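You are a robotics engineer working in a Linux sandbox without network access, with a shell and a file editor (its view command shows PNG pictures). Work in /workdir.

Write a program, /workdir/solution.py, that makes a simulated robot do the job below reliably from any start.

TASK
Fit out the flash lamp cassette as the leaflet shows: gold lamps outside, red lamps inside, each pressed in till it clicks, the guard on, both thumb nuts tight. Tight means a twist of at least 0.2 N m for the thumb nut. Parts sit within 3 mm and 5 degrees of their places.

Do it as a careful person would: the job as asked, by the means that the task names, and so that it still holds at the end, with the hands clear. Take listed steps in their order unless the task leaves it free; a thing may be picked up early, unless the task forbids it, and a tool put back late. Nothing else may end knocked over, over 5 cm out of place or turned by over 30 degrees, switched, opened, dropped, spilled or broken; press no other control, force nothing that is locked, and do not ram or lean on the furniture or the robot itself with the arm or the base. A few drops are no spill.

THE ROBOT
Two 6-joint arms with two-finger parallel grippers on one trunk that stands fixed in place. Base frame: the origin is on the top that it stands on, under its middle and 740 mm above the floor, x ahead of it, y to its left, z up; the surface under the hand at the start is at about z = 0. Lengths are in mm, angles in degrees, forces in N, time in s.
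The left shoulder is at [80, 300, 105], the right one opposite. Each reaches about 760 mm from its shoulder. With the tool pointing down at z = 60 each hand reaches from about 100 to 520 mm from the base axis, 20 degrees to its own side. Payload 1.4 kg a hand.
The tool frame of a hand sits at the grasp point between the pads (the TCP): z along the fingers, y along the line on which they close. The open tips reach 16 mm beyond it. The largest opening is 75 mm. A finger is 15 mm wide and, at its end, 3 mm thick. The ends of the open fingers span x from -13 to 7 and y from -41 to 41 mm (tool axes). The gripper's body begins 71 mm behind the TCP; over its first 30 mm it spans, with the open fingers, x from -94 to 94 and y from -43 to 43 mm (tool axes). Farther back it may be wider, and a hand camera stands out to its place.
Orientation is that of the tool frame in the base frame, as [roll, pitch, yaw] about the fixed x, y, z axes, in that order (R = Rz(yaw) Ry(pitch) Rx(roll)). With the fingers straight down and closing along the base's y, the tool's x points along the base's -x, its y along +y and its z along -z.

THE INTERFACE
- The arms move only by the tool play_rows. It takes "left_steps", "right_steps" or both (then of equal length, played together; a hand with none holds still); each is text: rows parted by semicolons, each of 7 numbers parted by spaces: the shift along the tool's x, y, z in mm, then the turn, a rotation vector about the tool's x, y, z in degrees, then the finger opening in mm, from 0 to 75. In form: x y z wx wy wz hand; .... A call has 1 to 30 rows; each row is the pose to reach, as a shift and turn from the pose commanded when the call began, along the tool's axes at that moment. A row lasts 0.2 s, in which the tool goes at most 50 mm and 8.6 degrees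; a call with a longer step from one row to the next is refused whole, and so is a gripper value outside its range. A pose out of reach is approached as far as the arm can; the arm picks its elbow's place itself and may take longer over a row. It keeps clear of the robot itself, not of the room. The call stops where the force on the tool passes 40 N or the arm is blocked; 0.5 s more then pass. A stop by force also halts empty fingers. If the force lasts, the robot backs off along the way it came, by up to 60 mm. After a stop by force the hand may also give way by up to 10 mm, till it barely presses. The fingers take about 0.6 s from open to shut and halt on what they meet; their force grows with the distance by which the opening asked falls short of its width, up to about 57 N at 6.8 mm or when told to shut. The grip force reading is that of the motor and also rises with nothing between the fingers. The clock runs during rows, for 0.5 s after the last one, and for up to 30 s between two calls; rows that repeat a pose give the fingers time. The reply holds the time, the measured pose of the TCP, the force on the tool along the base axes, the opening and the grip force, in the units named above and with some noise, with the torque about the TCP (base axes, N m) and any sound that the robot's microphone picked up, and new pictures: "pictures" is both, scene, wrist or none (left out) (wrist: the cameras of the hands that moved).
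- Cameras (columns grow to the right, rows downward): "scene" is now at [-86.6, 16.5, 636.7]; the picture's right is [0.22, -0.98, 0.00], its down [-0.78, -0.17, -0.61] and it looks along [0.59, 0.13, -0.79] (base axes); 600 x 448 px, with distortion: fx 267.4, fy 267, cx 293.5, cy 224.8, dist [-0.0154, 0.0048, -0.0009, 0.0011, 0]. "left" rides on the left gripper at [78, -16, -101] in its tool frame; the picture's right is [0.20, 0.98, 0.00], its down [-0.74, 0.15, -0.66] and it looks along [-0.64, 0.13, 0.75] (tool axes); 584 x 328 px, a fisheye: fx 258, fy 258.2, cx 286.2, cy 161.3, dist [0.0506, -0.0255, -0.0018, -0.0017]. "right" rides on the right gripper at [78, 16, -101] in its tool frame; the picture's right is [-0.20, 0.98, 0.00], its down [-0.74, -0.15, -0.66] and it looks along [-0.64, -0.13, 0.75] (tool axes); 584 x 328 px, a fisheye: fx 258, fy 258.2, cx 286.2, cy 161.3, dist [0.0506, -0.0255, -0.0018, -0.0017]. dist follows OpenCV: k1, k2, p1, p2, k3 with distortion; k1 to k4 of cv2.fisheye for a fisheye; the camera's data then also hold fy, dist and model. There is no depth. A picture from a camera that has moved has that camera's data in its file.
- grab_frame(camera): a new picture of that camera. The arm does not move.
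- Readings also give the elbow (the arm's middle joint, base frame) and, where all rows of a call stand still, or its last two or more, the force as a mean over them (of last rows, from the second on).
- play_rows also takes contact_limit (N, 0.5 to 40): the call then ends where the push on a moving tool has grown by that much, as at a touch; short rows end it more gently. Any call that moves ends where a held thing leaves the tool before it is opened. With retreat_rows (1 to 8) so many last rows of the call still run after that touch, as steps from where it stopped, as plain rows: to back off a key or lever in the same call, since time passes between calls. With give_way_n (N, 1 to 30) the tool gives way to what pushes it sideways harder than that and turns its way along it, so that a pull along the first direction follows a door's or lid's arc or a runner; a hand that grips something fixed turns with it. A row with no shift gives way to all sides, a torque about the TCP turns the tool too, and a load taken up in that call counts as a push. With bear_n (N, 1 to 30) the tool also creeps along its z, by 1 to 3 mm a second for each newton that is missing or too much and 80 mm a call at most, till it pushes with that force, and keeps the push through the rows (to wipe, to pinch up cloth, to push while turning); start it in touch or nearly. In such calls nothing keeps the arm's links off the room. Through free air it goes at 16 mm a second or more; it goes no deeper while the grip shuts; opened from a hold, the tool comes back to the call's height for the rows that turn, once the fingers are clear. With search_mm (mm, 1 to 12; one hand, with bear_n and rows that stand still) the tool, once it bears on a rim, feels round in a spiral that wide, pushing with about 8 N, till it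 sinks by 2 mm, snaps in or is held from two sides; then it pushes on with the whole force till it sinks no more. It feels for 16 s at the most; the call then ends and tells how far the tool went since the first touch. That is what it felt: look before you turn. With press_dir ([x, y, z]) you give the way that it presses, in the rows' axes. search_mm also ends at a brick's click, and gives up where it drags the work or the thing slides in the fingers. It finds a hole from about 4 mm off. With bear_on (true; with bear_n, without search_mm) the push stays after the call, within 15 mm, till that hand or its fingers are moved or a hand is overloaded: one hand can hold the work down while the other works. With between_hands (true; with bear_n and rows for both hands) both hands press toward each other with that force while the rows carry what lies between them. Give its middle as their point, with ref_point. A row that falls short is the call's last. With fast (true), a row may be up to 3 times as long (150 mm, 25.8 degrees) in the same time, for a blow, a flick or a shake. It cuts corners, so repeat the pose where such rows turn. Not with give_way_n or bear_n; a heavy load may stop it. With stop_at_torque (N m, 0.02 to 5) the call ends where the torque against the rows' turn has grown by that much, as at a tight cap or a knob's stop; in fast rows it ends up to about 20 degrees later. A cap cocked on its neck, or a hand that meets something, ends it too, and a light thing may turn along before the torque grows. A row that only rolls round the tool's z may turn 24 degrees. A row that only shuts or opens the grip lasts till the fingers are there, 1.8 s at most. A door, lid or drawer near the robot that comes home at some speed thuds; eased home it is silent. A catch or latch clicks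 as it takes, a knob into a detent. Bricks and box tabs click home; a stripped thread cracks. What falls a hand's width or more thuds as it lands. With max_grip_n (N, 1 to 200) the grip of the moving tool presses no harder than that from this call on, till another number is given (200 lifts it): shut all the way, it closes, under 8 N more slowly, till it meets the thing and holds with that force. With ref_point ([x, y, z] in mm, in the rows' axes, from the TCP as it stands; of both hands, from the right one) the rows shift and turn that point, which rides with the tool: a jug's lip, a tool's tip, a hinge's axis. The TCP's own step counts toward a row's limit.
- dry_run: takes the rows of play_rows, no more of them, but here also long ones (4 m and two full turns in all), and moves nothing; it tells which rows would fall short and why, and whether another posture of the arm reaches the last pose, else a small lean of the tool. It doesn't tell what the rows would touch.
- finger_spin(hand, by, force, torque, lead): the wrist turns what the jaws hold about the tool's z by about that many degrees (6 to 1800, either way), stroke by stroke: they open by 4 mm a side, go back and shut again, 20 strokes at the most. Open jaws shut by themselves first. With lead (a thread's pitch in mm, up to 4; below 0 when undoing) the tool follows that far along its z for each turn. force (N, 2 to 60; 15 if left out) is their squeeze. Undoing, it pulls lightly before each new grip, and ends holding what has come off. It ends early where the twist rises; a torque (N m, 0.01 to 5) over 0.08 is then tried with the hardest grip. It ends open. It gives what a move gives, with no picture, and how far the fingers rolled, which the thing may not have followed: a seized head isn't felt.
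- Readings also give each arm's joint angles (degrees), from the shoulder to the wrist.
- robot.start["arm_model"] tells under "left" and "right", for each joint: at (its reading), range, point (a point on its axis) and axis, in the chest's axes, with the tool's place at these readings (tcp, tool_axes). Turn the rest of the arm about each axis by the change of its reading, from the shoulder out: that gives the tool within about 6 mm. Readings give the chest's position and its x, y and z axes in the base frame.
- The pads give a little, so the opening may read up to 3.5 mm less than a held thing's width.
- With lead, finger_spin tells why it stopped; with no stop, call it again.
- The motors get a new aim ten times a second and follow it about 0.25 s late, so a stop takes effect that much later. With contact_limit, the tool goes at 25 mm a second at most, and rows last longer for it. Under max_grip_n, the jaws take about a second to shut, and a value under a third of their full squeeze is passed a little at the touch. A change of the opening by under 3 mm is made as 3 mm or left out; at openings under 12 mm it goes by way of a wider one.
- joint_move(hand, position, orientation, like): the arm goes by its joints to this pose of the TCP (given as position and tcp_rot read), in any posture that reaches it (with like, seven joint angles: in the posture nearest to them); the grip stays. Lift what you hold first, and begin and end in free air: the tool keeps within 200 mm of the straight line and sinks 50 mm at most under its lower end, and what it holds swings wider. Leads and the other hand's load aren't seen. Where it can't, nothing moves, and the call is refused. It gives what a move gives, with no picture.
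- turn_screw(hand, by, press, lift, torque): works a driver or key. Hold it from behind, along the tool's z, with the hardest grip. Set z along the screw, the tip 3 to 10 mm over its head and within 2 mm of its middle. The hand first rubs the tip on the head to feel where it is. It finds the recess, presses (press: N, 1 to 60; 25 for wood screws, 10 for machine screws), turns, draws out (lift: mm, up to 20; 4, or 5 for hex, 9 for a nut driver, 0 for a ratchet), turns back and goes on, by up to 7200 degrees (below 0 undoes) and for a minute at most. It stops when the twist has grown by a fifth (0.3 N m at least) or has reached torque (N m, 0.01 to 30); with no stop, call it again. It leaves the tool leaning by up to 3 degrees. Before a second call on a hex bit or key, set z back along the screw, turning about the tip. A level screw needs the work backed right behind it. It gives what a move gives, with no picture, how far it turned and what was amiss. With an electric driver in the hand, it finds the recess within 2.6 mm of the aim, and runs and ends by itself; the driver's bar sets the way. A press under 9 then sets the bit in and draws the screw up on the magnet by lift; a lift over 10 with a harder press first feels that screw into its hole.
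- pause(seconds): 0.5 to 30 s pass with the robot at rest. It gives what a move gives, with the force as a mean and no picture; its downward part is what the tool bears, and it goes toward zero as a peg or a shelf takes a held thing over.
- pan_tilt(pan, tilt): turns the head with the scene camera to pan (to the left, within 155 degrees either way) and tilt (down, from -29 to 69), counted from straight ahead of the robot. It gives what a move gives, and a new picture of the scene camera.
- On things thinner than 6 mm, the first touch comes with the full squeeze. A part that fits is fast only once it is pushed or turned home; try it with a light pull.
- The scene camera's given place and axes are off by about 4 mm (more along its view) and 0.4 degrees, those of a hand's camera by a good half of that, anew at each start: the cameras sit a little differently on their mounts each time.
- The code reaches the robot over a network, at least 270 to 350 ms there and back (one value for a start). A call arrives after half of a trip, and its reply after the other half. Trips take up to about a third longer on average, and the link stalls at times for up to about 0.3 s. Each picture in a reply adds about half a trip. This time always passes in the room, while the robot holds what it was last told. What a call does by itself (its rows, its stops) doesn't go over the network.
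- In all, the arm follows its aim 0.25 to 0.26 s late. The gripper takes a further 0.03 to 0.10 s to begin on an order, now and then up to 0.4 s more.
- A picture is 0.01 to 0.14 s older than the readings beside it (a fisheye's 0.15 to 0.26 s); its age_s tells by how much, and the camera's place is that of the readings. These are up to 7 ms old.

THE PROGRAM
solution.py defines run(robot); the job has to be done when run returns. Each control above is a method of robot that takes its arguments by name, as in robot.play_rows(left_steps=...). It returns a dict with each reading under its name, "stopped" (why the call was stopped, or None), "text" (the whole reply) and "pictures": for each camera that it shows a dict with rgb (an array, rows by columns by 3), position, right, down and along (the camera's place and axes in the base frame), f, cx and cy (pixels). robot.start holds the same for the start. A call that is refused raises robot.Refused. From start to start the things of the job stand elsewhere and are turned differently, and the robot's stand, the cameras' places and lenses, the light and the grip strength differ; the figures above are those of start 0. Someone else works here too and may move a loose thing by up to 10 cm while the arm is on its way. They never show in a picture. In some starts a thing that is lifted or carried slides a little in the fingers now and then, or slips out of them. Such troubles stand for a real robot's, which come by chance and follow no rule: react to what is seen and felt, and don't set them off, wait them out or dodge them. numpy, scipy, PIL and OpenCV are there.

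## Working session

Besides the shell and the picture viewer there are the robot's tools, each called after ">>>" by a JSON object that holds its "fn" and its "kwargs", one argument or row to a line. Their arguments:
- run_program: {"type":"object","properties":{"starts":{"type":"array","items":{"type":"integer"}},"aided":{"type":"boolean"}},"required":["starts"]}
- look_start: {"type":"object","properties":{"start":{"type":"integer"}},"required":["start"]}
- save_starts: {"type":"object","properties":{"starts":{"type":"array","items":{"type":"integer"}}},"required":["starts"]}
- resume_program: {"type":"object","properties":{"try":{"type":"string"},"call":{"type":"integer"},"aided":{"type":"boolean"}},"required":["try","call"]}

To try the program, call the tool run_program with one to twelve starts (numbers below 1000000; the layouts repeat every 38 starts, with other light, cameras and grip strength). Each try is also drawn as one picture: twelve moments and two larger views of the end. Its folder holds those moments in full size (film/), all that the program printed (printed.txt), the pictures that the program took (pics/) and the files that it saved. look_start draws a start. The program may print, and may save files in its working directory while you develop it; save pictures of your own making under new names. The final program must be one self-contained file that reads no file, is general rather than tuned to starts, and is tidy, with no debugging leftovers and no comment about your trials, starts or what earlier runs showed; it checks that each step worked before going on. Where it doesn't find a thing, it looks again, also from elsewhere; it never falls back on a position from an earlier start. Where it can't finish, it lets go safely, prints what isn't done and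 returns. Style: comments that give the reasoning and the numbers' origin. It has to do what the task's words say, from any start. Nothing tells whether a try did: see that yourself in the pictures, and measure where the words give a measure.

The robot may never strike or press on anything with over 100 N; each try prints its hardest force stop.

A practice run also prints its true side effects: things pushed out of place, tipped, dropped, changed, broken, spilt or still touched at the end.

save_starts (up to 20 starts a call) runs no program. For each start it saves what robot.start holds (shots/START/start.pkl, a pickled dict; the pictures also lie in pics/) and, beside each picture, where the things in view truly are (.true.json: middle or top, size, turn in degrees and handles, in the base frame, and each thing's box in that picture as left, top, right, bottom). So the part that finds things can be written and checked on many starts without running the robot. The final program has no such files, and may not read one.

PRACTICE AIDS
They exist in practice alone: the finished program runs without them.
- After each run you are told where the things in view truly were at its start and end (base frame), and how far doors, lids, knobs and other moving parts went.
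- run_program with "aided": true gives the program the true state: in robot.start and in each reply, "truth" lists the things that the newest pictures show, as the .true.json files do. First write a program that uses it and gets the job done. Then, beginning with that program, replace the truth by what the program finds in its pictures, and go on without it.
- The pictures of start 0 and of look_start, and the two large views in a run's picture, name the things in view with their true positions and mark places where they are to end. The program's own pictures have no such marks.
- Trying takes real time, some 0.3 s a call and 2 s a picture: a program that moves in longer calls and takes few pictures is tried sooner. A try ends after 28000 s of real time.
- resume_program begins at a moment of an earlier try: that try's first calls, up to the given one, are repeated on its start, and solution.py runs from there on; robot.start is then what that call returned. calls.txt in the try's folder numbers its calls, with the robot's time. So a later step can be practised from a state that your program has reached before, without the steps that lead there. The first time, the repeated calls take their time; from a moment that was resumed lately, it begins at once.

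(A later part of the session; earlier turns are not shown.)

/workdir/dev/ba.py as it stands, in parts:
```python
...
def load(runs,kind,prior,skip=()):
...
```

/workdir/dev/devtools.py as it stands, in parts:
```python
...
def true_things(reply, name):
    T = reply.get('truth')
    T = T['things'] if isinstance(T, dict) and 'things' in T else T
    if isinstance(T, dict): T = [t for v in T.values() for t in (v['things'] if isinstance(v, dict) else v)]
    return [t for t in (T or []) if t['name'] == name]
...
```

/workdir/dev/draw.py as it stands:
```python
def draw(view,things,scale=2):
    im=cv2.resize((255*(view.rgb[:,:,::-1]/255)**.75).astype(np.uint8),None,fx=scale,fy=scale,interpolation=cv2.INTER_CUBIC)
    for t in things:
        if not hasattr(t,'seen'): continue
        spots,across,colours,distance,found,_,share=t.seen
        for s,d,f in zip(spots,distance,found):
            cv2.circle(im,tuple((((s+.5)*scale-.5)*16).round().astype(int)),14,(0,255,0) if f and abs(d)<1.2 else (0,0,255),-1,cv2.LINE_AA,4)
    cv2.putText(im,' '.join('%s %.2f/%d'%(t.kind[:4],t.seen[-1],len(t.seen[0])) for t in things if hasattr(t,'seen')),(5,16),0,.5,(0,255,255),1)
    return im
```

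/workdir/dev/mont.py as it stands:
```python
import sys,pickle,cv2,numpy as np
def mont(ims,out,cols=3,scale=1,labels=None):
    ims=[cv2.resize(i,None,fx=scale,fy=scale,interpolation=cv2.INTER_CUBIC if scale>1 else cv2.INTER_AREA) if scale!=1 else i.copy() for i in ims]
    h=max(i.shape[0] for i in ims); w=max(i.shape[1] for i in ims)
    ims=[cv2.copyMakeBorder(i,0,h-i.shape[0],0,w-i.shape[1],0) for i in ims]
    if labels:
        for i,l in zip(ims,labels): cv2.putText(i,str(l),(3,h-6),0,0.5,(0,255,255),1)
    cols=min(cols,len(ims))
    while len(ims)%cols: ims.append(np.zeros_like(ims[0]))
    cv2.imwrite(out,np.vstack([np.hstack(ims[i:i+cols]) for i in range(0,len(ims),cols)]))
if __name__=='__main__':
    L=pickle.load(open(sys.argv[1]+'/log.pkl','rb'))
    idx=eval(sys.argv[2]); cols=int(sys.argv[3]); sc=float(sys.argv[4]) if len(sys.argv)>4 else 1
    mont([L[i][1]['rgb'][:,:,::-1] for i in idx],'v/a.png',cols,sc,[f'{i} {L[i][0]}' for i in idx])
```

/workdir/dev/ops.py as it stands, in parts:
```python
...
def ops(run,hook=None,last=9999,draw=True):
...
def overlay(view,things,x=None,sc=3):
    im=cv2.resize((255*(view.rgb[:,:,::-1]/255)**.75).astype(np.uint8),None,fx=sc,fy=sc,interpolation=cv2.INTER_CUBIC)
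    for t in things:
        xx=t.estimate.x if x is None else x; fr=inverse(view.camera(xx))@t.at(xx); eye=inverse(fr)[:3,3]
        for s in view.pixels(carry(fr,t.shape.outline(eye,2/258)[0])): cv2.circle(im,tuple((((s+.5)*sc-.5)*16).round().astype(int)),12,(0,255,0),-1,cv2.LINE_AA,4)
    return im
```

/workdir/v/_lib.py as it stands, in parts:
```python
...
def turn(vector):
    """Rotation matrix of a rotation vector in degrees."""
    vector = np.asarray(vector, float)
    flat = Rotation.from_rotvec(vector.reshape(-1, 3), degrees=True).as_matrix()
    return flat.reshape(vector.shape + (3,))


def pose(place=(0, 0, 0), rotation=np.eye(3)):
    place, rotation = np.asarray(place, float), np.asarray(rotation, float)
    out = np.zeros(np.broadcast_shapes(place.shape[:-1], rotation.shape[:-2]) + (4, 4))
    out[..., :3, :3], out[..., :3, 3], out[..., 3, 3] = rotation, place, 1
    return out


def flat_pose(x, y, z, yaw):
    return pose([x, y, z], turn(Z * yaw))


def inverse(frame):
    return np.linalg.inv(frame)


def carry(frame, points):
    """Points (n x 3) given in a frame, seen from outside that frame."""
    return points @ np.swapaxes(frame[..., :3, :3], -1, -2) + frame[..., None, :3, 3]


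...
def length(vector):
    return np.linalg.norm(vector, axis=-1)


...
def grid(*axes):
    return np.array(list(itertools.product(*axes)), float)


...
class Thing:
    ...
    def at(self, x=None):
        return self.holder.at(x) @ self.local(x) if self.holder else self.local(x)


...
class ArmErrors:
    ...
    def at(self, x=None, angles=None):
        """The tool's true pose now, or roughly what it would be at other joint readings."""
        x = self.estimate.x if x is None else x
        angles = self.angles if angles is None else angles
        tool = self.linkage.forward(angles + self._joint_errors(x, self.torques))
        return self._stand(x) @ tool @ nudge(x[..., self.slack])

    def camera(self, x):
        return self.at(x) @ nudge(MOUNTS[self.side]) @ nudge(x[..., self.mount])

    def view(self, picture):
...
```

View /workdir/start0/pics/000_scene.png

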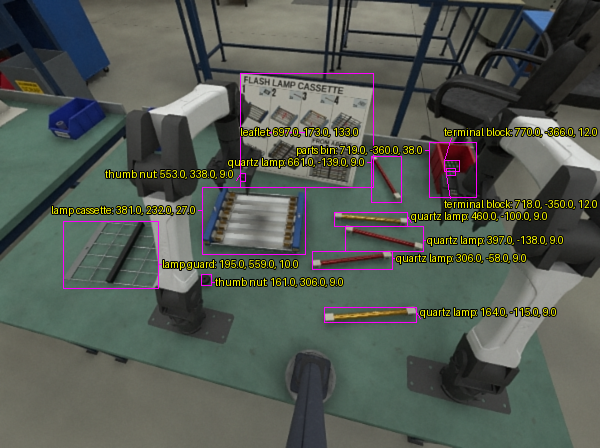

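```bash
cd /workdir; cat dev/lib.py; cat > dev/t40.py <<'E'
exec(open('/workdir/dev/ops.py').read())
t0=time.time()
ops('020_start'+sys.argv[1],last=int(sys.argv[2]))
print(time.time()-t0)
E
python3 dev/t40.py 0 30; grep -v "^  \[" v/rp0/log.txt | cut -c1-200 | head -50; for s in 0 1 3 4 5 6; do echo; echo "== $s"; grep -E "TROUBLE|STOPPED|DONE|PLAN" runs/020_start$s/log.txt | cut -c1-170; done
```

```text
import glob,pickle,json,sys,time
sys.path.insert(0,'/workdir/dev')
_src=''.join(open(f).read() for f in sorted(glob.glob('/workdir/src/[a-y]_*.py')))
open('/workdir/v/_lib.py','w').write(_src)
exec(compile(_src,'/workdir/v/_lib.py','exec'))
from mont import mont
np.set_printoptions(precision=2,suppress=True,linewidth=220)
def shot(s): return pickle.load(open(f'/workdir/shots/{s}/start.pkl','rb'))
def truth(s):
    t={}
    for c in ['scene','left','right']:
        for th in json.load(open(f'/workdir/shots/{s}/pics/000_{c}.true.json'))['things']: t[(th['name'],tuple(th['centre']))]=th
    return list(t.values())
def given(p): return pose(p['position'],Rotation.from_matrix(np.array([p['right'],p['down'],p['along']]).T).as_matrix())
exec(open('/workdir/dev/draw.py').read())
6.963769912719727
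===== 020_start0
  pic 000 see fing 1.00/38 fing 1.00/36 | 
  pic 001 see fing 1.00/36 fing 1.00/38 | 
find cassette 0.76:0.85 0.69:0.86 0.61:0.85 0.56:0.86 0.54:0.49 0.49:0.84 0.48:0.60 0.46:0.85
  pic 002 find cass 0.85/335 | cass [381 232  27]/-83/0 err [-4.8 -1.3 -0. ]
  pic 003 see cass 0.89/308 | cass [381 232  27]/-83/0 err [-5.3 -2.2 -0. ]
  pic 004 see cass 0.87/356 | cass [381 232  27]/-83/0 err [-5.7 -1.7 -0. ]
find cassette 0.73:0.91 0.73:0.88 0.51:0.51 0.51:0.61 0.48:0.90 0.47:0.89 0.47:0.60 0.46:0.89
  pic 005 find cass 0.90/280 | cass [381 232  27]/-83/0 err [-3.4  1.7 -0. ]
  pic 006 see cass 0.91/316 | cass [381 232  27]/-83/0 err [-4.3  1.   0. ]
  pic 007 see cass 0.77/173 | cass [381 232  27]/-83/0 err [-4.4  1.  -0. ]
find red 0.88:0.96 0.67:0.82
  pic 008 find red 0.95/138 | red [306 -58   9]/-70/0 err [-2.  -0.5  0. ]
  pic 009 see red 0.98/173 | red [306 -58   9]/-70/0 err [-2.1 -0.6  0. ]
  pic 010 see red 0.97/90 | red [303 -60   9]/-70/1 err [-2.8  0.5  0. ]
  pic 011 see cass 0.87/211 red 0.69/88 |  red in cass [-3.1 -0.6 83. ] tilt 3 err [1.3 0.2 1.7]
  pic 012 see cass 0.86/336 red 0.49/89 |  red in cass [-3.   0.4 49. ] tilt 2 err [1.4 0.3 2.5]
  pic 013 see red 0.49/88 | red in cass [-3.   0.4 49. ] tilt 2 err [1.4 0.3 2.5]
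  pic 014 see cass 0.74/396 red 0.54/87 |  red in cass [-2.   0.2 41. ] tilt 2 err [1.4 0.1 1.4]
  pic 015 see cass 0.76/394 red 0.50/84 |  red in cass [-2.1 -0.7 41. ] tilt 1 err [1.6 0.4 0.7]
  pic 016 see red 0.47/85 | red in cass [-2.1 -0.7 41. ] tilt 1 err [1.6 0.4 0.7]
  pic 017 see cass 0.76/396 red 0.48/87 |  red in cass [-1.   0.1 41. ] tilt 1 err [ 1.6 -0.   0.8]
  pic 018 see red 0.51/87 | red in cass [-1.   0.1 41. ] tilt 1 err [ 2.3 -0.6 -2. ]
find red 1.00:0.98 0.74:0.96
  pic 019 find red 0.98/132 | red [306 -59   9]/-70/0 err [-2.6 -1.6  0. ]
  pic 020 see red 0.98/174 | red [306 -59   9]/-70/0 err [-2.3 -1.3  0. ]
  pic 021 see red 0.94/88 | red [305 -61   9]/-70/0 err [-2.2 -0.1  0. ]
  pic 022 see cass 0.85/216 red 0.73/88 |  red in cass [-2.   0.2 84. ] tilt 2 err [ 1.5 -0.2  1.2]
  pic 023 see cass 0.80/351 red 0.57/89 |  red in cass [-2.   0.2 49. ] tilt 2 err [1.4 0.3 1.4]
  pic 024 see cass 0.80/376 red 0.47/88 |  red in cass [-1.   0.1 41. ] tilt 2 err [1.  0.2 1.7]
  pic 025 see red 0.49/89 | red in cass [-1.   0.1 41. ] tilt 2 err [1.  0.2 1.7]
  pic 026 see cass 0.76/491 red 0.75/60 |  red in cass [-0.1 -1.  28. ] tilt 3 err [1.7 0.6 1.4]
find red 0.99:0.95
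  pic 027 find red 0.95/133 | red [ 397 -138    9]/-95/0 err [-1.2  0.9  0. ]
  pic 028 see red 0.92/154 | red [ 397 -138    9]/-95/0 err [-1.3  0.6 -0. ]
  pic 029 see red 0.88/88 | red [ 396 -138    9]/-95/1 err [-2.2  1.7  0. ]
find red 0.98:0.97
  pic 030 find red 0.95/135 | red [ 395 -136    9]/-95/0 err [-1.1  1.2  0. ]

== 0
PLAN red left home cost 0.0 {'_pitch': 10.0, '_roll': 0.0, '_back': 42.0} [304.  -58.5] -> [376.6 232.4] 0.0
TROUBLE the red lamp is not where it should be in the jaws
PLAN red left home cost 0.0 {'_pitch': 10.0, '_roll': 0.0, '_back': 42.0} [303.4 -60.6] -> [377.3 232.5] 0.0
DONE red lamp
PLAN red left home cost 0.1 {'_pitch': 20.0, '_roll': 0.0, '_back': 42.0} [ 395.8 -137.1] -> [415.4 237.1] 0.0
TROUBLE the red lamp has slipped out of the fingers
PLAN red left home cost 0.1 {'_pitch': 20.0, '_roll': 0.0, '_back': 42.0} [ 393.9 -134.9] -> [415.4 237. ] 0.0
PLAN red left home cost 0.1 {'_pitch': 20.0, '_roll': 0.0, '_back': 42.0} [ 350.3 -176.4] -> [415.4 237.1] 0.0
DONE red lamp
PLAN red right home cost 0.6 {'_pitch': 30.0, '_roll': -6.0, '_back': 42.0} [ 659.  -139.1] -> [340.3 226.8] 0.0
TROUBLE the red lamp is not where it should be in the jaws
PLAN red right home cost 0.6 {'_pitch': 30.0, '_roll': -6.0, '_back': 42.0} [ 662.4 -137.1] -> [340.8 227.2] 0.0
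TROUBLE the red lamp is not where it should be in the jaws
PLAN red right home cost 0.7 {'_pitch': 30.0, '_roll': -6.0, '_back': 42.0} [ 664.1 -134.7] -> [341.  227.3] 0.0
TROUBLE the red lamp is not where it should be in the jaws
PLAN red right home cost 0.8 {'_pitch': 30.0, '_roll': -6.0, '_back': 54.0} [ 667.4 -132. ] -> [341.3 227.3] 0.0
TROUBLE the red lamp is not where it should be in the jaws
PLAN red right home cost 0.8 {'_pitch': 30.0, '_roll': -6.0, '_back': 54.0} [ 668.3 -129.8] -> [341.5 227.3] 0.0
TROUBLE the red lamp is not where it should be in the jaws
STOPPED a pose is out of the right arm's reach

== 1
PLAN red left home cost 0.0 {'_pitch': 10.0, '_roll': 0.0, '_back': 42.0} [170.2  47.3] -> [395.4 217. ] 0.0
DONE red lamp
PLAN red left home cost 0.0 {'_pitch': 10.0, '_roll': 0.0, '_back': 42.0} [ 376.3 -113.8] -> [432.8 213.7] 0.0
DONE red lamp
PLAN red left home cost 0.1 {'_pitch': 10.0, '_roll': 6.0, '_back': 42.0} [553.2 164.9] -> [357.1 217.9] 0.0
DONE red lamp
PLAN gold left home cost 0.4 {'_pitch': 20.0, '_roll': 6.0, '_back': 54.0} [ 294.5 -228.7] -> [471.3 211.1] 0.0
DONE gold lamp
PLAN gold right home cost 0.4 {'_pitch': 25.0, '_roll': 0.0, '_back': 42.0} [471.4 -87.1] -> [319.8 219.5] 0.0
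TROUBLE the gold lamp is not where it should be in the jaws
PLAN gold right home cost 0.4 {'_pitch': 25.0, '_roll': -6.0, '_back': 42.0} [475.1 -87.3] -> [319.5 220.1] 0.0
TROUBLE the gold lamp is not where it should be in the jaws
PLAN gold right home cost 0.4 {'_pitch': 25.0, '_roll': -6.0, '_back': 42.0} [478.4 -86.6] -> [319.8 220.3] 0.0
TROUBLE the gold lamp is not where it should be in the jaws
PLAN gold right home cost 0.4 {'_pitch': 25.0, '_roll': -6.0, '_back': 42.0} [479.4 -87. ] -> [319.8 220.3] 0.0
TROUBLE the gold lamp is not where it should be in the jaws
PLAN gold right home cost 0.4 {'_pitch': 25.0, '_roll': -6.0, '_back': 42.0} [480.  -85.6] -> [319.8 220.5] 0.0
TROUBLE the gold lamp is not where it should be in the jaws
PLAN gold right home cost 0.4 {'_pitch': 25.0, '_roll': -6.0, '_back': 42.0} [481.  -85.5] -> [319.8 220.4] 0.0
TROUBLE the gold lamp is not where it should be in the jaws
STOPPED the gold lamp could not be fitted

== 3
PLAN red right home cost 0.0 {'_pitch': 10.0, '_roll': 0.0, '_back': 42.0} [149.3 -83.8] -> [438.3 -12.3] 0.0
TROUBLE the red lamp is not where it should be in the jaws
PLAN red right home cost 0.0 {'_pitch': 10.0, '_roll': 0.0, '_back': 42.0} [149.1 -83.6] -> [439.1 -10.6] 0.0
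TROUBLE the red lamp is not where it should be in the jaws
PLAN red right home cost 0.0 {'_pitch': 10.0, '_roll': 0.0, '_back': 42.0} [150.3 -83.9] -> [439.2 -10.3] 0.0
TROUBLE the red lamp is not where it should be in the jaws
PLAN red right home cost 0.0 {'_pitch': 10.0, '_roll': 0.0, '_back': 42.0} [150.5 -83.5] -> [438.5  -9.9] 0.0
TROUBLE the red lamp is not where it should be in the jaws
PLAN red right home cost 0.0 {'_pitch': 10.0, '_roll': 0.0, '_back': 42.0} [152.3 -83.8] -> [438.4  -9.4] 0.0
TROUBLE the red lamp is not where it should be in the jaws
PLAN red right home cost 0.0 {'_pitch': 10.0, '_roll': 0.0, '_back': 42.0} [151.9 -85.8] -> [438.4  -8.6] 0.0
TROUBLE the red lamp is not where it should be in the jaws
STOPPED the red lamp could not be fitted

== 4
PLAN red left home cost 0.0 {'_pitch': 10.0, '_roll': 0.0, '_back': 42.0} [197.8  33.7] -> [396.  142.7] 0.0
TROUBLE the red lamp is not where it should be in the jaws
PLAN red left home cost 0.0 {'_pitch': 10.0, '_roll': 0.0, '_back': 42.0} [197.2  33.1] -> [395.6 140.6] 0.0
TROUBLE the red lamp is not where it should be in the jaws
PLAN red left home cost 0.0 {'_pitch': 10.0, '_roll': 0.0, '_back': 42.0} [195.6  34.6] -> [395.5 139.7] 0.0
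DONE red lamp
PLAN red right home cost 0.6 {'_pitch': 25.0, '_roll': -6.0, '_back': 54.0} [ 493.2 -164.4] -> [433.2 141.6] 0.0
TROUBLE the red lamp is not where it should be in the jaws
PLAN red right home cost 0.6 {'_pitch': 25.0, '_roll': -6.0, '_back': 54.0} [ 494.  -164.7] -> [432.7 143.1] 0.0
TROUBLE the red lamp is not where it should be in the jaws
PLAN red right home cost 0.6 {'_pitch': 25.0, '_roll': -6.0, '_back': 54.0} [ 493.9 -163.6] -> [432.7 143.2] 0.0
TROUBLE the red lamp is not where it should be in the jaws
PLAN red right home cost 0.6 {'_pitch': 25.0, '_roll': -6.0, '_back': 54.0} [ 494.3 -162.6] -> [432.8 143.2] 0.0
TROUBLE the red lamp is not where it should be in the jaws
PLAN red right home cost 0.6 {'_pitch': 25.0, '_roll': -6.0, '_back': 54.0} [ 494.9 -161.5] -> [432.8 143.1] 0.0
TROUBLE the red lamp is not where it should be in the jaws
PLAN red right home cost 0.6 {'_pitch': 25.0, '_roll': -6.0, '_back': 54.0} [ 495.1 -161.9] -> [432.9 143.1] 0.0
TROUBLE the red lamp is not where it should be in the jaws
STOPPED the red lamp could not be fitted

== 5
PLAN red left home cost 0.0 {'_pitch': 10.0, '_roll': 0.0, '_back': 42.0} [ 144.6 -160.6] -> [345.   86.5] 0.0
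TROUBLE the left arm was short of its goal
STOPPED fetch

== 6
STOPPED the right hand's camera does not make out the cassette
```

```bash
cd /workdir; python3 - <<'E'
import cv2,numpy as np
ims=[cv2.imread(f'v/rp0/k{n:03d}.jpg') for n in (10,15)]
cv2.imwrite('v/a.png',np.vstack(ims))
E
```

```text
(no output)
```

View /workdir/v/a.png

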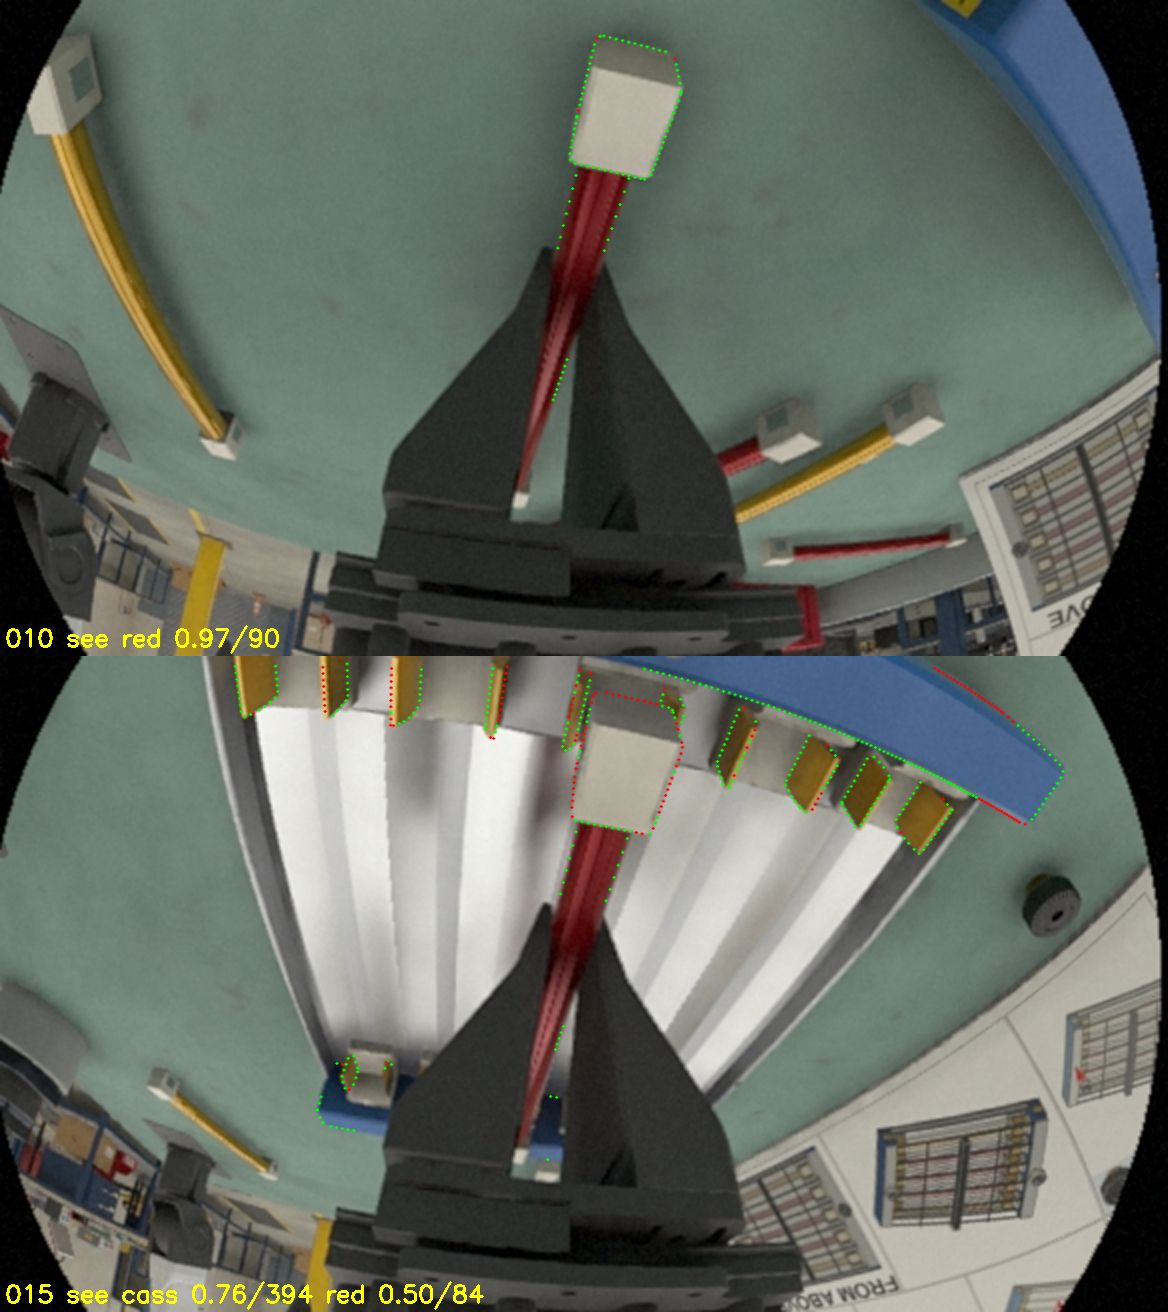

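```bash
cd /workdir; python3 - <<'E'
import json
for t in json.load(open('shots/0/pics/000_scene.true.json'))['things']:
    if t['name'] in('quartz lamp','thumb nut','lamp guard','lamp cassette'): print(t)
E
cat > dev/t41.py <<'E'
exec(open('/workdir/dev/ops.py').read())
out=[]
def hook(job,arm,view,things,n):
    for t in things:
        if t.kind in('red','gold') and hasattr(t,'seen'):
            L=true_things(arm.reply,'quartz lamp'); C=true_things(arm.reply,'lamp cassette') or true_things(job.robot.start,'lamp cassette')
            u=min(L,key=lambda u:length(np.array(u['centre'])-t.at()[:3,3]))
            out.append(dict(run=run,n=n,kind=t.kind,held=bool(t.holder),seen=t.seen,cam=view.camera(job.estimate.x),at=t.at(),true=u,C=C[0],cas=job.cassette.at(),rgb=view.rgb.astype(np.uint8),tool=arm.at(),side=arm.side,table=view.table))
for run in sys.argv[1:]:
    ops(run,hook,draw=False)
    pickle.dump(out,open(f'/workdir/v/lamp_{run}.pkl','wb')); out=[]
E
(PAR=1 python3 dev/t41.py 020_start0 020_start3 &  PAR=1 python3 dev/t41.py 020_start1 020_start4; wait); ls -la v/lamp_*
```

```text
{'name': 'lamp cassette', 'centre': [381.0, 232.0, 27.0], 'size': [270.0, 208.0, 54.0], 'yaw': -83.0, 'tilt': 0, 'foot_top_z': [0.0, 54.0], 'box': [202, 187, 305, 254]}
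{'name': 'lamp guard', 'centre': [195.0, 559.0, 10.0], 'size': [270.0, 196.0, 20.0], 'yaw': 97.0, 'tilt': 0, 'foot_top_z': [0.0, 20.0], 'box': [63, 221, 158, 288]}
{'name': 'quartz lamp', 'centre': [164.0, -115.0, 9.0], 'size': [216.0, 16.0, 18.0], 'yaw': -73.0, 'tilt': 0, 'foot_top_z': [0.0, 18.0], 'box': [324, 307, 416, 322]}
{'name': 'quartz lamp', 'centre': [306.0, -58.0, 9.0], 'size': [216.0, 16.0, 18.0], 'yaw': -70.0, 'tilt': 0, 'foot_top_z': [0.0, 18.0], 'box': [312, 251, 392, 269]}
{'name': 'quartz lamp', 'centre': [397.0, -138.0, 9.0], 'size': [216.0, 16.0, 18.0], 'yaw': -95.0, 'tilt': 0, 'foot_top_z': [0.0, 18.0], 'box': [345, 226, 423, 251]}
{'name': 'quartz lamp', 'centre': [661.0, -139.0, 9.0], 'size': [216.0, 16.0, 18.0], 'yaw': -156.0, 'tilt': 0, 'foot_top_z': [0.0, 18.0], 'box': [371, 156, 401, 202]}
{'name': 'quartz lamp', 'centre': [460.0, -100.0, 9.0], 'size': [216.0, 16.0, 18.0], 'yaw': -84.0, 'tilt': 0, 'foot_top_z': [0.0, 18.0], 'box': [334, 212, 407, 226]}
{'name': 'thumb nut', 'centre': [161.0, 306.0, 9.0], 'size': [27.0, 27.0, 18.0], 'yaw': 121.0, 'tilt': 0, 'foot_top_z': [0.0, 18.0], 'box': [201, 274, 211, 285]}
{'name': 'thumb nut', 'centre': [553.0, 338.0, 9.0], 'size': [27.0, 27.0, 18.0], 'yaw': -149.0, 'tilt': 0, 'foot_top_z': [0.0, 18.0], 'box': [240, 173, 245, 181]}
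-rw-r--r-- 1 agent agent 35651056 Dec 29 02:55 v/lamp_020_start0.pkl
-rw-r--r-- 1 agent agent 46751508 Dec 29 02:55 v/lamp_020_start1.pkl
-rw-r--r-- 1 agent agent 22834859 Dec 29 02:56 v/lamp_020_start3.pkl
-rw-r--r-- 1 agent agent 33306704 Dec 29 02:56 v/lamp_020_start4.pkl
```

```bash
cd /workdir; cat > dev/t42.py <<'E'
exec(open('/workdir/dev/lib.py').read())
import glob
for f in sorted(glob.glob('/workdir/v/lamp_020*.pkl')):
    D=pickle.load(open(f,'rb')); print(f)
    groups={}
    for d in D:
        spots,across,colours,dist,found,pts,share=d['seen']
        eye=(inverse(d['at'])@d['cam'])[:3,3]; rng=length(eye)
        e=np.sign(eye[0]); x=pts[:,0]*e
        kind='hand-table' if not d['held'] and eye[2]<135 else 'table' if not d['held'] else 'held'
        # classify
        out3=None
        for name,sel in dict(tube=(colours!='cream'),capside=(colours=='cream')&(x>89.5)&(x<106)&(np.abs(pts[:,1])>6.5),inner=(colours=='cream')&(x<89.5)&(x>0)&(np.abs(pts[:,1])<6),end=(colours=='cream')&(x>106)&(np.abs(pts[:,1])<6)).items():
            groups.setdefault((kind,d['kind'],name),[]).extend(dist[sel&found&(np.abs(dist)<2)])
        if d['held']:
            ct=flat_pose(*d['C']['centre'][:2],0,d['C']['yaw'])
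            if ct[:3,0]@d['cas'][:3,0]<0: ct=ct@pose(rotation=turn(Z*180))
            a,b=(inverse(d['cas'])@d['at'])[:3,3],carry(inverse(ct),np.array([d['true']['centre']]))[0]
            s=np.sign((inverse(d['cas'])@d['cam'])[0,3]-a[0])
            groups.setdefault(('err',d['side'],'x'),[]).append((a-b)[0]*s); groups.setdefault(('err',d['side'],'z'),[]).append((a-b)[2])
    for k in sorted(groups): v=np.array(groups[k]); print('  ',k,len(v),'%.2f +- %.2f'%(np.median(v),v.std()) if len(v) else '')
E
python3 dev/t42.py
```

```text
/workdir/v/lamp_020_start0.pkl
   ('err', 'left', 'x') 19 1.53 +- 0.34
   ('err', 'left', 'z') 19 1.68 +- 0.99
   ('err', 'right', 'x') 13 2.58 +- 0.65
   ('err', 'right', 'z') 13 2.79 +- 0.41
   ('hand-table', 'red', 'capside') 367 -0.61 +- 0.53
   ('hand-table', 'red', 'end') 116 0.02 +- 0.25
   ('hand-table', 'red', 'inner') 185 -0.02 +- 0.29
   ('hand-table', 'red', 'tube') 1148 -0.16 +- 0.46
   ('held', 'red', 'capside') 318 0.08 +- 0.63
   ('held', 'red', 'end') 65 0.01 +- 0.39
   ('held', 'red', 'inner') 288 0.09 +- 0.31
   ('held', 'red', 'tube') 429 0.08 +- 0.74
   ('table', 'red', 'capside') 63 -0.20 +- 0.45
   ('table', 'red', 'end') 25 0.21 +- 0.38
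   ('table', 'red', 'inner') 26 0.25 +- 0.19
   ('table', 'red', 'tube') 374 -0.07 +- 0.36
/workdir/v/lamp_020_start1.pkl
   ('err', 'left', 'x') 32 2.11 +- 0.97
   ('err', 'left', 'z') 32 1.74 +- 0.70
   ('err', 'right', 'x') 18 2.01 +- 0.34
   ('err', 'right', 'z') 18 2.60 +- 0.49
   ('hand-table', 'gold', 'capside') 218 -0.19 +- 0.40
   ('hand-table', 'gold', 'end') 86 0.22 +- 0.22
   ('hand-table', 'gold', 'inner') 138 0.28 +- 0.22
   ('hand-table', 'gold', 'tube') 681 0.24 +- 0.43
   ('hand-table', 'red', 'capside') 123 -0.44 +- 0.71
   ('hand-table', 'red', 'end') 30 0.04 +- 0.29
   ('hand-table', 'red', 'inner') 54 0.10 +- 0.24
   ('hand-table', 'red', 'tube') 386 0.04 +- 0.38
   ('held', 'gold', 'capside') 382 -0.32 +- 0.66
   ('held', 'gold', 'end') 148 0.10 +- 0.25
   ('held', 'gold', 'inner') 301 0.20 +- 0.39
   ('held', 'gold', 'tube') 416 0.01 +- 0.81
   ('held', 'red', 'capside') 285 0.09 +- 0.60
   ('held', 'red', 'end') 21 0.14 +- 0.31
   ('held', 'red', 'inner') 157 0.30 +- 0.27
   ('held', 'red', 'tube') 318 0.43 +- 0.71
   ('table', 'gold', 'capside') 82 -0.15 +- 0.27
   ('table', 'gold', 'end') 0 
   ('table', 'gold', 'inner') 38 0.03 +- 0.12
   ('table', 'gold', 'tube') 520 0.00 +- 0.20
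   ('table', 'red', 'capside') 41 -0.32 +- 0.38
   ('table', 'red', 'end') 15 0.33 +- 0.29
   ('table', 'red', 'inner') 17 0.43 +- 0.16
   ('table', 'red', 'tube') 247 -0.01 +- 0.17
/workdir/v/lamp_020_start3.pkl
   ('err', 'right', 'x') 21 1.43 +- 2.17
   ('err', 'right', 'z') 21 1.97 +- 0.28
   ('hand-table', 'red', 'capside') 275 -0.55 +- 0.52
   ('hand-table', 'red', 'end') 61 0.05 +- 0.13
   ('hand-table', 'red', 'inner') 109 -0.00 +- 0.21
   ('hand-table', 'red', 'tube') 777 -0.13 +- 0.27
   ('held', 'red', 'capside') 232 0.15 +- 0.70
   ('held', 'red', 'end') 45 0.04 +- 0.44
   ('held', 'red', 'inner') 181 0.07 +- 0.27
   ('held', 'red', 'tube') 465 0.02 +- 0.67
   ('table', 'red', 'capside') 80 -0.40 +- 0.22
   ('table', 'red', 'end') 31 0.23 +- 0.13
   ('table', 'red', 'inner') 29 0.28 +- 0.08
   ('table', 'red', 'tube') 522 -0.19 +- 0.33
/workdir/v/lamp_020_start4.pkl
   ('err', 'left', 'x') 15 1.70 +- 0.35
   ('err', 'left', 'z') 15 2.22 +- 0.43
   ('err', 'right', 'x') 15 2.74 +- 0.70
   ('err', 'right', 'z') 15 3.21 +- 0.94
   ('hand-table', 'red', 'capside') 290 -0.58 +- 0.56
   ('hand-table', 'red', 'end') 154 -0.09 +- 0.30
   ('hand-table', 'red', 'inner') 148 -0.00 +- 0.30
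   ('hand-table', 'red', 'tube') 810 -0.24 +- 0.49
   ('held', 'red', 'capside') 218 0.10 +- 0.64
   ('held', 'red', 'end') 84 0.12 +- 0.48
   ('held', 'red', 'inner') 242 0.09 +- 0.26
   ('held', 'red', 'tube') 381 0.06 +- 0.57
   ('table', 'red', 'capside') 112 -0.51 +- 0.47
   ('table', 'red', 'end') 45 0.21 +- 0.30
   ('table', 'red', 'inner') 41 0.24 +- 0.19
   ('table', 'red', 'tube') 667 -0.19 +- 0.31
```

```bash
cd /workdir; cat > dev/t43.py <<'E'
exec(open('/workdir/dev/lib.py').read())
np.set_printoptions(precision=1)
for f in sys.argv[1:]:
    D=pickle.load(open(f'/workdir/v/lamp_020_start{f}.pkl','rb')); print(f)
    for d in D[:26]:
        spots,across,colours,dist,found,pts,share=d['seen']
        eye=(inverse(d['at'])@d['cam'])[:3,3]; e=np.sign(eye[0])
        tips=carry(d['tool'],grid((-4.5,6),(-8,8),[15.5]))[:,2].min()
        ends=carry(d['at'],np.array([[98*e,0,0],[-98*e,0,0]]))[:,2]
        print(d['n'],d['side'][0],'H' if d['held'] else 'T','eye',eye,'tipz %.1f'%tips,'near,far z',ends,'| true',d['true']['centre'],d['true']['tilt'],d['true']['foot_top_z'],'err',d['at'][:3,3]-d['true']['centre'],'cas err',d['cas'][:3,3]-(*d['C']['centre'][:2],0))
E
python3 dev/t43.py 0 4
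```

```text
0
8 l T eye [184.6  12.5 173.5] tipz 80.5 near,far z [9. 9.] | true [306.0, -58.0, 9.0] 0 [0.0, 18.0] err [-2.  -0.5  0. ] cas err [-4.4  0.4 -0. ]
9 l T eye [-140.9  -14.7  117.4] tipz 24.5 near,far z [9.  9.1] | true [306.0, -58.0, 9.0] 0 [0.0, 18.0] err [-2.1 -0.6  0. ] cas err [-4.   0.4 -0. ]
10 l T eye [-141.9  -10.5   92.1] tipz -0.8 near,far z [9. 9.] | true [303.0, -60.0, 9.0] 1 [0.0, 19.0] err [-2.8  0.5  0. ] cas err [-3.6  0.4 -0. ]
11 l H eye [-141.6  -11.4   92. ] tipz 74.8 near,far z [85.3 84.1] | true [382.0, 229.0, 83.0] 3 [73.0, 93.0] err [-4.1  1.9  1.7] cas err [-3.8  0.7 -0. ]
12 l H eye [-141.6  -11.4   92. ] tipz 41.0 near,far z [50.9 51.8] | true [381.0, 229.0, 49.0] 2 [39.0, 60.0] err [-4.4  1.9  2.4] cas err [-3.9  0.6 -0.1]
13 l H eye [-141.6  -11.4   92. ] tipz 41.0 near,far z [50.9 51.8] | true [381.0, 229.0, 49.0] 2 [39.0, 60.0] err [-4.4  1.9  2.4] cas err [-3.9  0.6 -0.1]
14 l H eye [-142.8  -14.9   90.8] tipz 32.4 near,far z [41.4 43.2] | true [381.0, 230.0, 41.0] 2 [30.0, 53.0] err [-4.1  1.8  1.3] cas err [-3.9  0.4 -0.1]
15 l H eye [-143.   -14.8   91. ] tipz 32.5 near,far z [41.7 41.5] | true [382.0, 230.0, 41.0] 1 [30.0, 52.0] err [-4.4  2.1  0.6] cas err [-3.8  0.6 -0.1]
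16 l H eye [-143.   -14.8   91. ] tipz 32.5 near,far z [41.7 41.5] | true [382.0, 230.0, 41.0] 1 [30.0, 52.0] err [-4.4  2.1  0.6] cas err [-3.8  0.6 -0.1]
17 l H eye [-143.   -14.8   91. ] tipz 32.8 near,far z [42.2 41.2] | true [381.0, 231.0, 41.0] 1 [31.0, 51.0] err [-4.   2.2  0.7] cas err [-3.8  0.6 -0.1]
18 l H eye [-145.7  -20.1   87.3] tipz 32.8 near,far z [43.  34.8] | true [381.0, 231.0, 41.0] 1 [31.0, 51.0] err [-3.5  3.  -2.1] cas err [-3.8  0.6 -0.1]
19 l T eye [187.9  11.4 178.5] tipz 86.0 near,far z [9. 9.] | true [306.0, -59.0, 9.0] 0 [0.0, 18.0] err [-2.6 -1.6  0. ] cas err [-3.8  0.6 -0.1]
20 l T eye [-140.6  -15.1  118.2] tipz 25.1 near,far z [9. 9.] | true [306.0, -59.0, 9.0] 0 [0.0, 18.0] err [-2.3 -1.3  0. ] cas err [-3.7  0.3 -0.1]
21 l T eye [-141.7  -11.7   92.1] tipz -0.2 near,far z [9. 9.] | true [305.0, -61.0, 9.0] 0 [0.0, 19.0] err [-2.2 -0.1  0. ] cas err [-3.4  0.2 -0.1]
22 l H eye [-141.6  -12.6   91.4] tipz 75.6 near,far z [85.2 85.1] | true [381.0, 230.0, 84.0] 2 [73.0, 94.0] err [-3.5  1.5  1.1] cas err [-3.5  0.1 -0.1]
23 l H eye [-141.7  -12.9   91.1] tipz 40.4 near,far z [49.6 51. ] | true [381.0, 230.0, 49.0] 2 [38.0, 60.0] err [-3.8  1.4  1.3] cas err [-3.3  0.  -0.1]
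24 l H eye [-141.7  -12.9   91.1] tipz 32.9 near,far z [42.6 42.6] | true [381.0, 231.0, 41.0] 2 [31.0, 52.0] err [-3.7  1.   1.6] cas err [-3.4  0.  -0.1]
25 l H eye [-141.7  -12.9   91.1] tipz 32.9 near,far z [42.6 42.6] | true [381.0, 231.0, 41.0] 2 [31.0, 52.0] err [-3.7  1.   1.6] cas err [-3.4  0.  -0.1]
26 l H eye [-140.3   -8.4   93.1] tipz 19.0 near,far z [27.8 30.8] | true [382.0, 232.0, 28.0] 3 [15.0, 42.0] err [-4.2  1.7  1.3] cas err [-3.4  0.1 -0.1]
27 l T eye [192.6  12.8 156.9] tipz 81.5 near,far z [9. 9.] | true [397.0, -138.0, 9.0] 0 [0.0, 18.0] err [-1.2  0.9  0. ] cas err [-3.3  0.1 -0.1]
28 l T eye [-156.5  -14.2  100. ] tipz 24.7 near,far z [9. 9.] | true [397.0, -138.0, 9.0] 0 [0.0, 18.0] err [-1.3  0.6 -0. ] cas err [-3.4 -0.1 -0.1]
29 l T eye [-157.2  -11.1   75. ] tipz -0.6 near,far z [9. 9.] | true [396.0, -138.0, 9.0] 1 [0.0, 18.0] err [-2.2  1.7  0. ] cas err [-3.3 -0.1 -0.1]
30 l T eye [194.5  10.8 151.3] tipz 76.1 near,far z [9.  9.1] | true [395.0, -136.0, 9.0] 0 [0.0, 18.0] err [-1.1  1.2  0. ] cas err [-3.2 -0.1 -0.1]
31 l T eye [-156.5  -14.7   99.5] tipz 23.8 near,far z [9.  9.1] | true [351.0, -178.0, 9.0] 0 [0.0, 18.0] err [42.9 43.1  0. ] cas err [-3.2 -0.1 -0.1]
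32 l T eye [-237.5   25.2  149.7] tipz 74.2 near,far z [9.1 9.1] | true [351.0, -178.0, 9.0] 0 [0.0, 18.0] err [-0.7  1.7  0.1] cas err [-3.3  0.1 -0.1]
33 l T eye [-158.8  -13.9  102.4] tipz 26.9 near,far z [9.1 9.1] | true [351.0, -178.0, 9.0] 0 [0.0, 18.0] err [-1.8  0.6  0.1] cas err [-3.5  0.3 -0.1]
4
12 l T eye [181.6  18.4 177.4] tipz 82.3 near,far z [9.  9.1] | true [198.0, 33.0, 9.0] 0 [0.0, 18.0] err [-0.2  0.7  0. ] cas err [-0.1  0.6 -0. ]
13 l T eye [-143.3  -16.7  118.6] tipz 25.0 near,far z [9.1 9.1] | true [198.0, 33.0, 9.0] 0 [0.0, 18.0] err [-0.1  0.7  0.1] cas err [-0.3  0.1 -0.1]
14 l T eye [-142.9  -14.1   92.1] tipz -0.7 near,far z [9. 9.] | true [197.0, 33.0, 9.0] 0 [0.0, 18.0] err [0.3 0.6 0. ] cas err [-0.1 -0.7 -0.1]
15 l H eye [-142.8  -14.9   91.8] tipz 77.0 near,far z [87.  87.4] | true [396.0, 141.0, 85.0] 2 [75.0, 95.0] err [0.  1.3 2.2] cas err [-0.6 -0.6 -0.1]
16 l H eye [-142.8  -14.9   91.8] tipz 39.8 near,far z [49.7 50.5] | true [395.0, 139.0, 48.0] 2 [38.0, 59.0] err [-0.5  0.5  2.1] cas err [-0.4 -1.2 -0.1]
17 l H eye [-142.8  -14.9   91.8] tipz 39.8 near,far z [49.7 50.5] | true [395.0, 139.0, 48.0] 2 [38.0, 59.0] err [-0.5  0.5  2.1] cas err [-0.4 -1.2 -0.1]
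18 l T eye [188.8  15.4 178.3] tipz 84.4 near,far z [9.  9.1] | true [199.0, 34.0, 9.0] 0 [0.0, 18.0] err [-1.8 -0.8  0. ] cas err [-0.5 -1.4 -0.1]
19 l T eye [-142.6  -17.1  119.4] tipz 25.8 near,far z [9.  9.1] | true [199.0, 34.0, 9.0] 0 [0.0, 18.0] err [-1.4 -0.8  0.1] cas err [-0.4 -1.6 -0.1]
20 l T eye [-142.2  -13.3   93.2] tipz 0.1 near,far z [9. 9.] | true [198.0, 34.0, 9.0] 0 [0.0, 18.0] err [ 0.3 -0.9  0. ] cas err [-0.3 -2.3 -0.2]
21 l H eye [-142.1  -14.    92.5] tipz 78.2 near,far z [87.5 87.4] | true [396.0, 142.0, 86.0] 1 [76.0, 96.0] err [-0.4 -0.4  1.4] cas err [-0.7 -2.1 -0.2]
22 l H eye [-142.1  -14.    92.5] tipz 39.1 near,far z [48.4 48.6] | true [396.0, 140.0, 47.0] 2 [37.0, 58.0] err [-0.4 -1.3  1.5] cas err [-0.5 -2.3 -0.2]
23 l H eye [-142.1  -14.    92.5] tipz 39.1 near,far z [48.4 48.6] | true [396.0, 140.0, 47.0] 2 [37.0, 58.0] err [-0.4 -1.3  1.5] cas err [-0.5 -2.3 -0.2]
24 l T eye [191.1  15.  177.5] tipz 83.5 near,far z [9. 9.] | true [199.0, 36.0, 9.0] 0 [0.0, 18.0] err [-3.4 -1.4  0. ] cas err [-0.5 -2.4 -0.2]
25 l T eye [-142.2  -17.5  119.4] tipz 25.8 near,far z [9.  9.1] | true [199.0, 36.0, 9.0] 0 [0.0, 18.0] err [-2.  -0.9  0. ] cas err [-0.6 -2.7 -0.2]
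26 l T eye [-141.7  -13.1   92.8] tipz -0.5 near,far z [9. 9.] | true [197.0, 36.0, 9.0] 0 [0.0, 18.0] err [-1.8 -1.6  0. ] cas err [-0.4 -3.1 -0.2]
27 l H eye [-141.5  -14.    92.6] tipz 78.5 near,far z [88.2 88.5] | true [396.0, 141.0, 86.0] 2 [76.0, 96.0] err [-0.1 -1.7  2.4] cas err [-0.7 -3.2 -0.2]
28 l H eye [-141.5  -14.    92.6] tipz 40.4 near,far z [50.  50.6] | true [396.0, 140.0, 48.0] 2 [38.0, 59.0] err [-1.  -2.1  2.3] cas err [-0.6 -3.5 -0.2]
29 l H eye [-141.5  -14.    92.6] tipz 40.4 near,far z [50.  50.6] | true [396.0, 140.0, 48.0] 2 [38.0, 59.0] err [-1.  -2.1  2.3] cas err [-0.6 -3.5 -0.2]
30 l H eye [-141.5  -18.8   91.3] tipz 30.1 near,far z [39.2 43. ] | true [396.0, 139.0, 39.0] 3 [27.0, 51.0] err [-0.7 -1.7  2.1] cas err [-0.6 -3.4 -0.2]
31 l H eye [-141.9  -18.3   91.3] tipz 32.1 near,far z [41.7 42.7] | true [396.0, 140.0, 41.0] 2 [30.0, 52.0] err [-1.  -2.1  1.2] cas err [-0.5 -3.3 -0.2]
32 l H eye [-141.9  -18.7   91.2] tipz 31.4 near,far z [41.1 41.3] | true [396.0, 140.0, 40.0] 1 [29.0, 50.0] err [-0.4 -1.3  1.2] cas err [-0.5 -3.3 -0.2]
33 l H eye [-141.9  -18.7   91.2] tipz 31.4 near,far z [41.1 41.3] | true [396.0, 140.0, 40.0] 1 [29.0, 50.0] err [-0.4 -1.3  1.2] cas err [-0.5 -3.3 -0.2]
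34 l H eye [-141.5  -16.7   91.2] tipz 31.7 near,far z [42.3 41.8] | true [396.0, 140.0, 40.0] 3 [30.0, 50.0] err [-0.7 -1.8  2. ] cas err [-0.6 -3.4 -0.2]
35 l H eye [-141.8  -14.9   91.9] tipz 17.9 near,far z [27.8 27.7] | true [396.0, 141.0, 26.0] 2 [16.0, 37.0] err [-0.7 -1.2  1.8] cas err [-0.6 -3.4 -0.2]
36 r T eye [-199.3   18.2  138.6] tipz 77.3 near,far z [9. 9.] | true [497.0, -161.0, 9.0] 0 [0.0, 18.0] err [-3.9 -3.6 -0. ] cas err [-0.6 -3.5 -0.2]
37 r T eye [-168.9   23.1   84.6] tipz 23.0 near,far z [9. 9.] | true [497.0, -161.0, 9.0] 0 [0.0, 18.0] err [-3.8 -3.8  0. ] cas err [-0.7 -3.3 -0.2]
```

```bash
cd /workdir; cat > dev/t44.py <<'E'
exec(open('/workdir/dev/ops.py').read())
want=[int(v) for v in sys.argv[2].split(',')]; ims=[]
def hook(job,arm,view,things,n):
    if n in want:
        im=overlay(view,[job.cassette],sc=4); ims.append(im[:int(sys.argv[3])*4,80*4:560*4])
ops(sys.argv[1],hook,last=max(want),draw=False)
cv2.imwrite('/workdir/v/a.png',np.vstack(ims))
E
python3 dev/t44.py 020_start4 16,31 130
```

```text
(no output)
```

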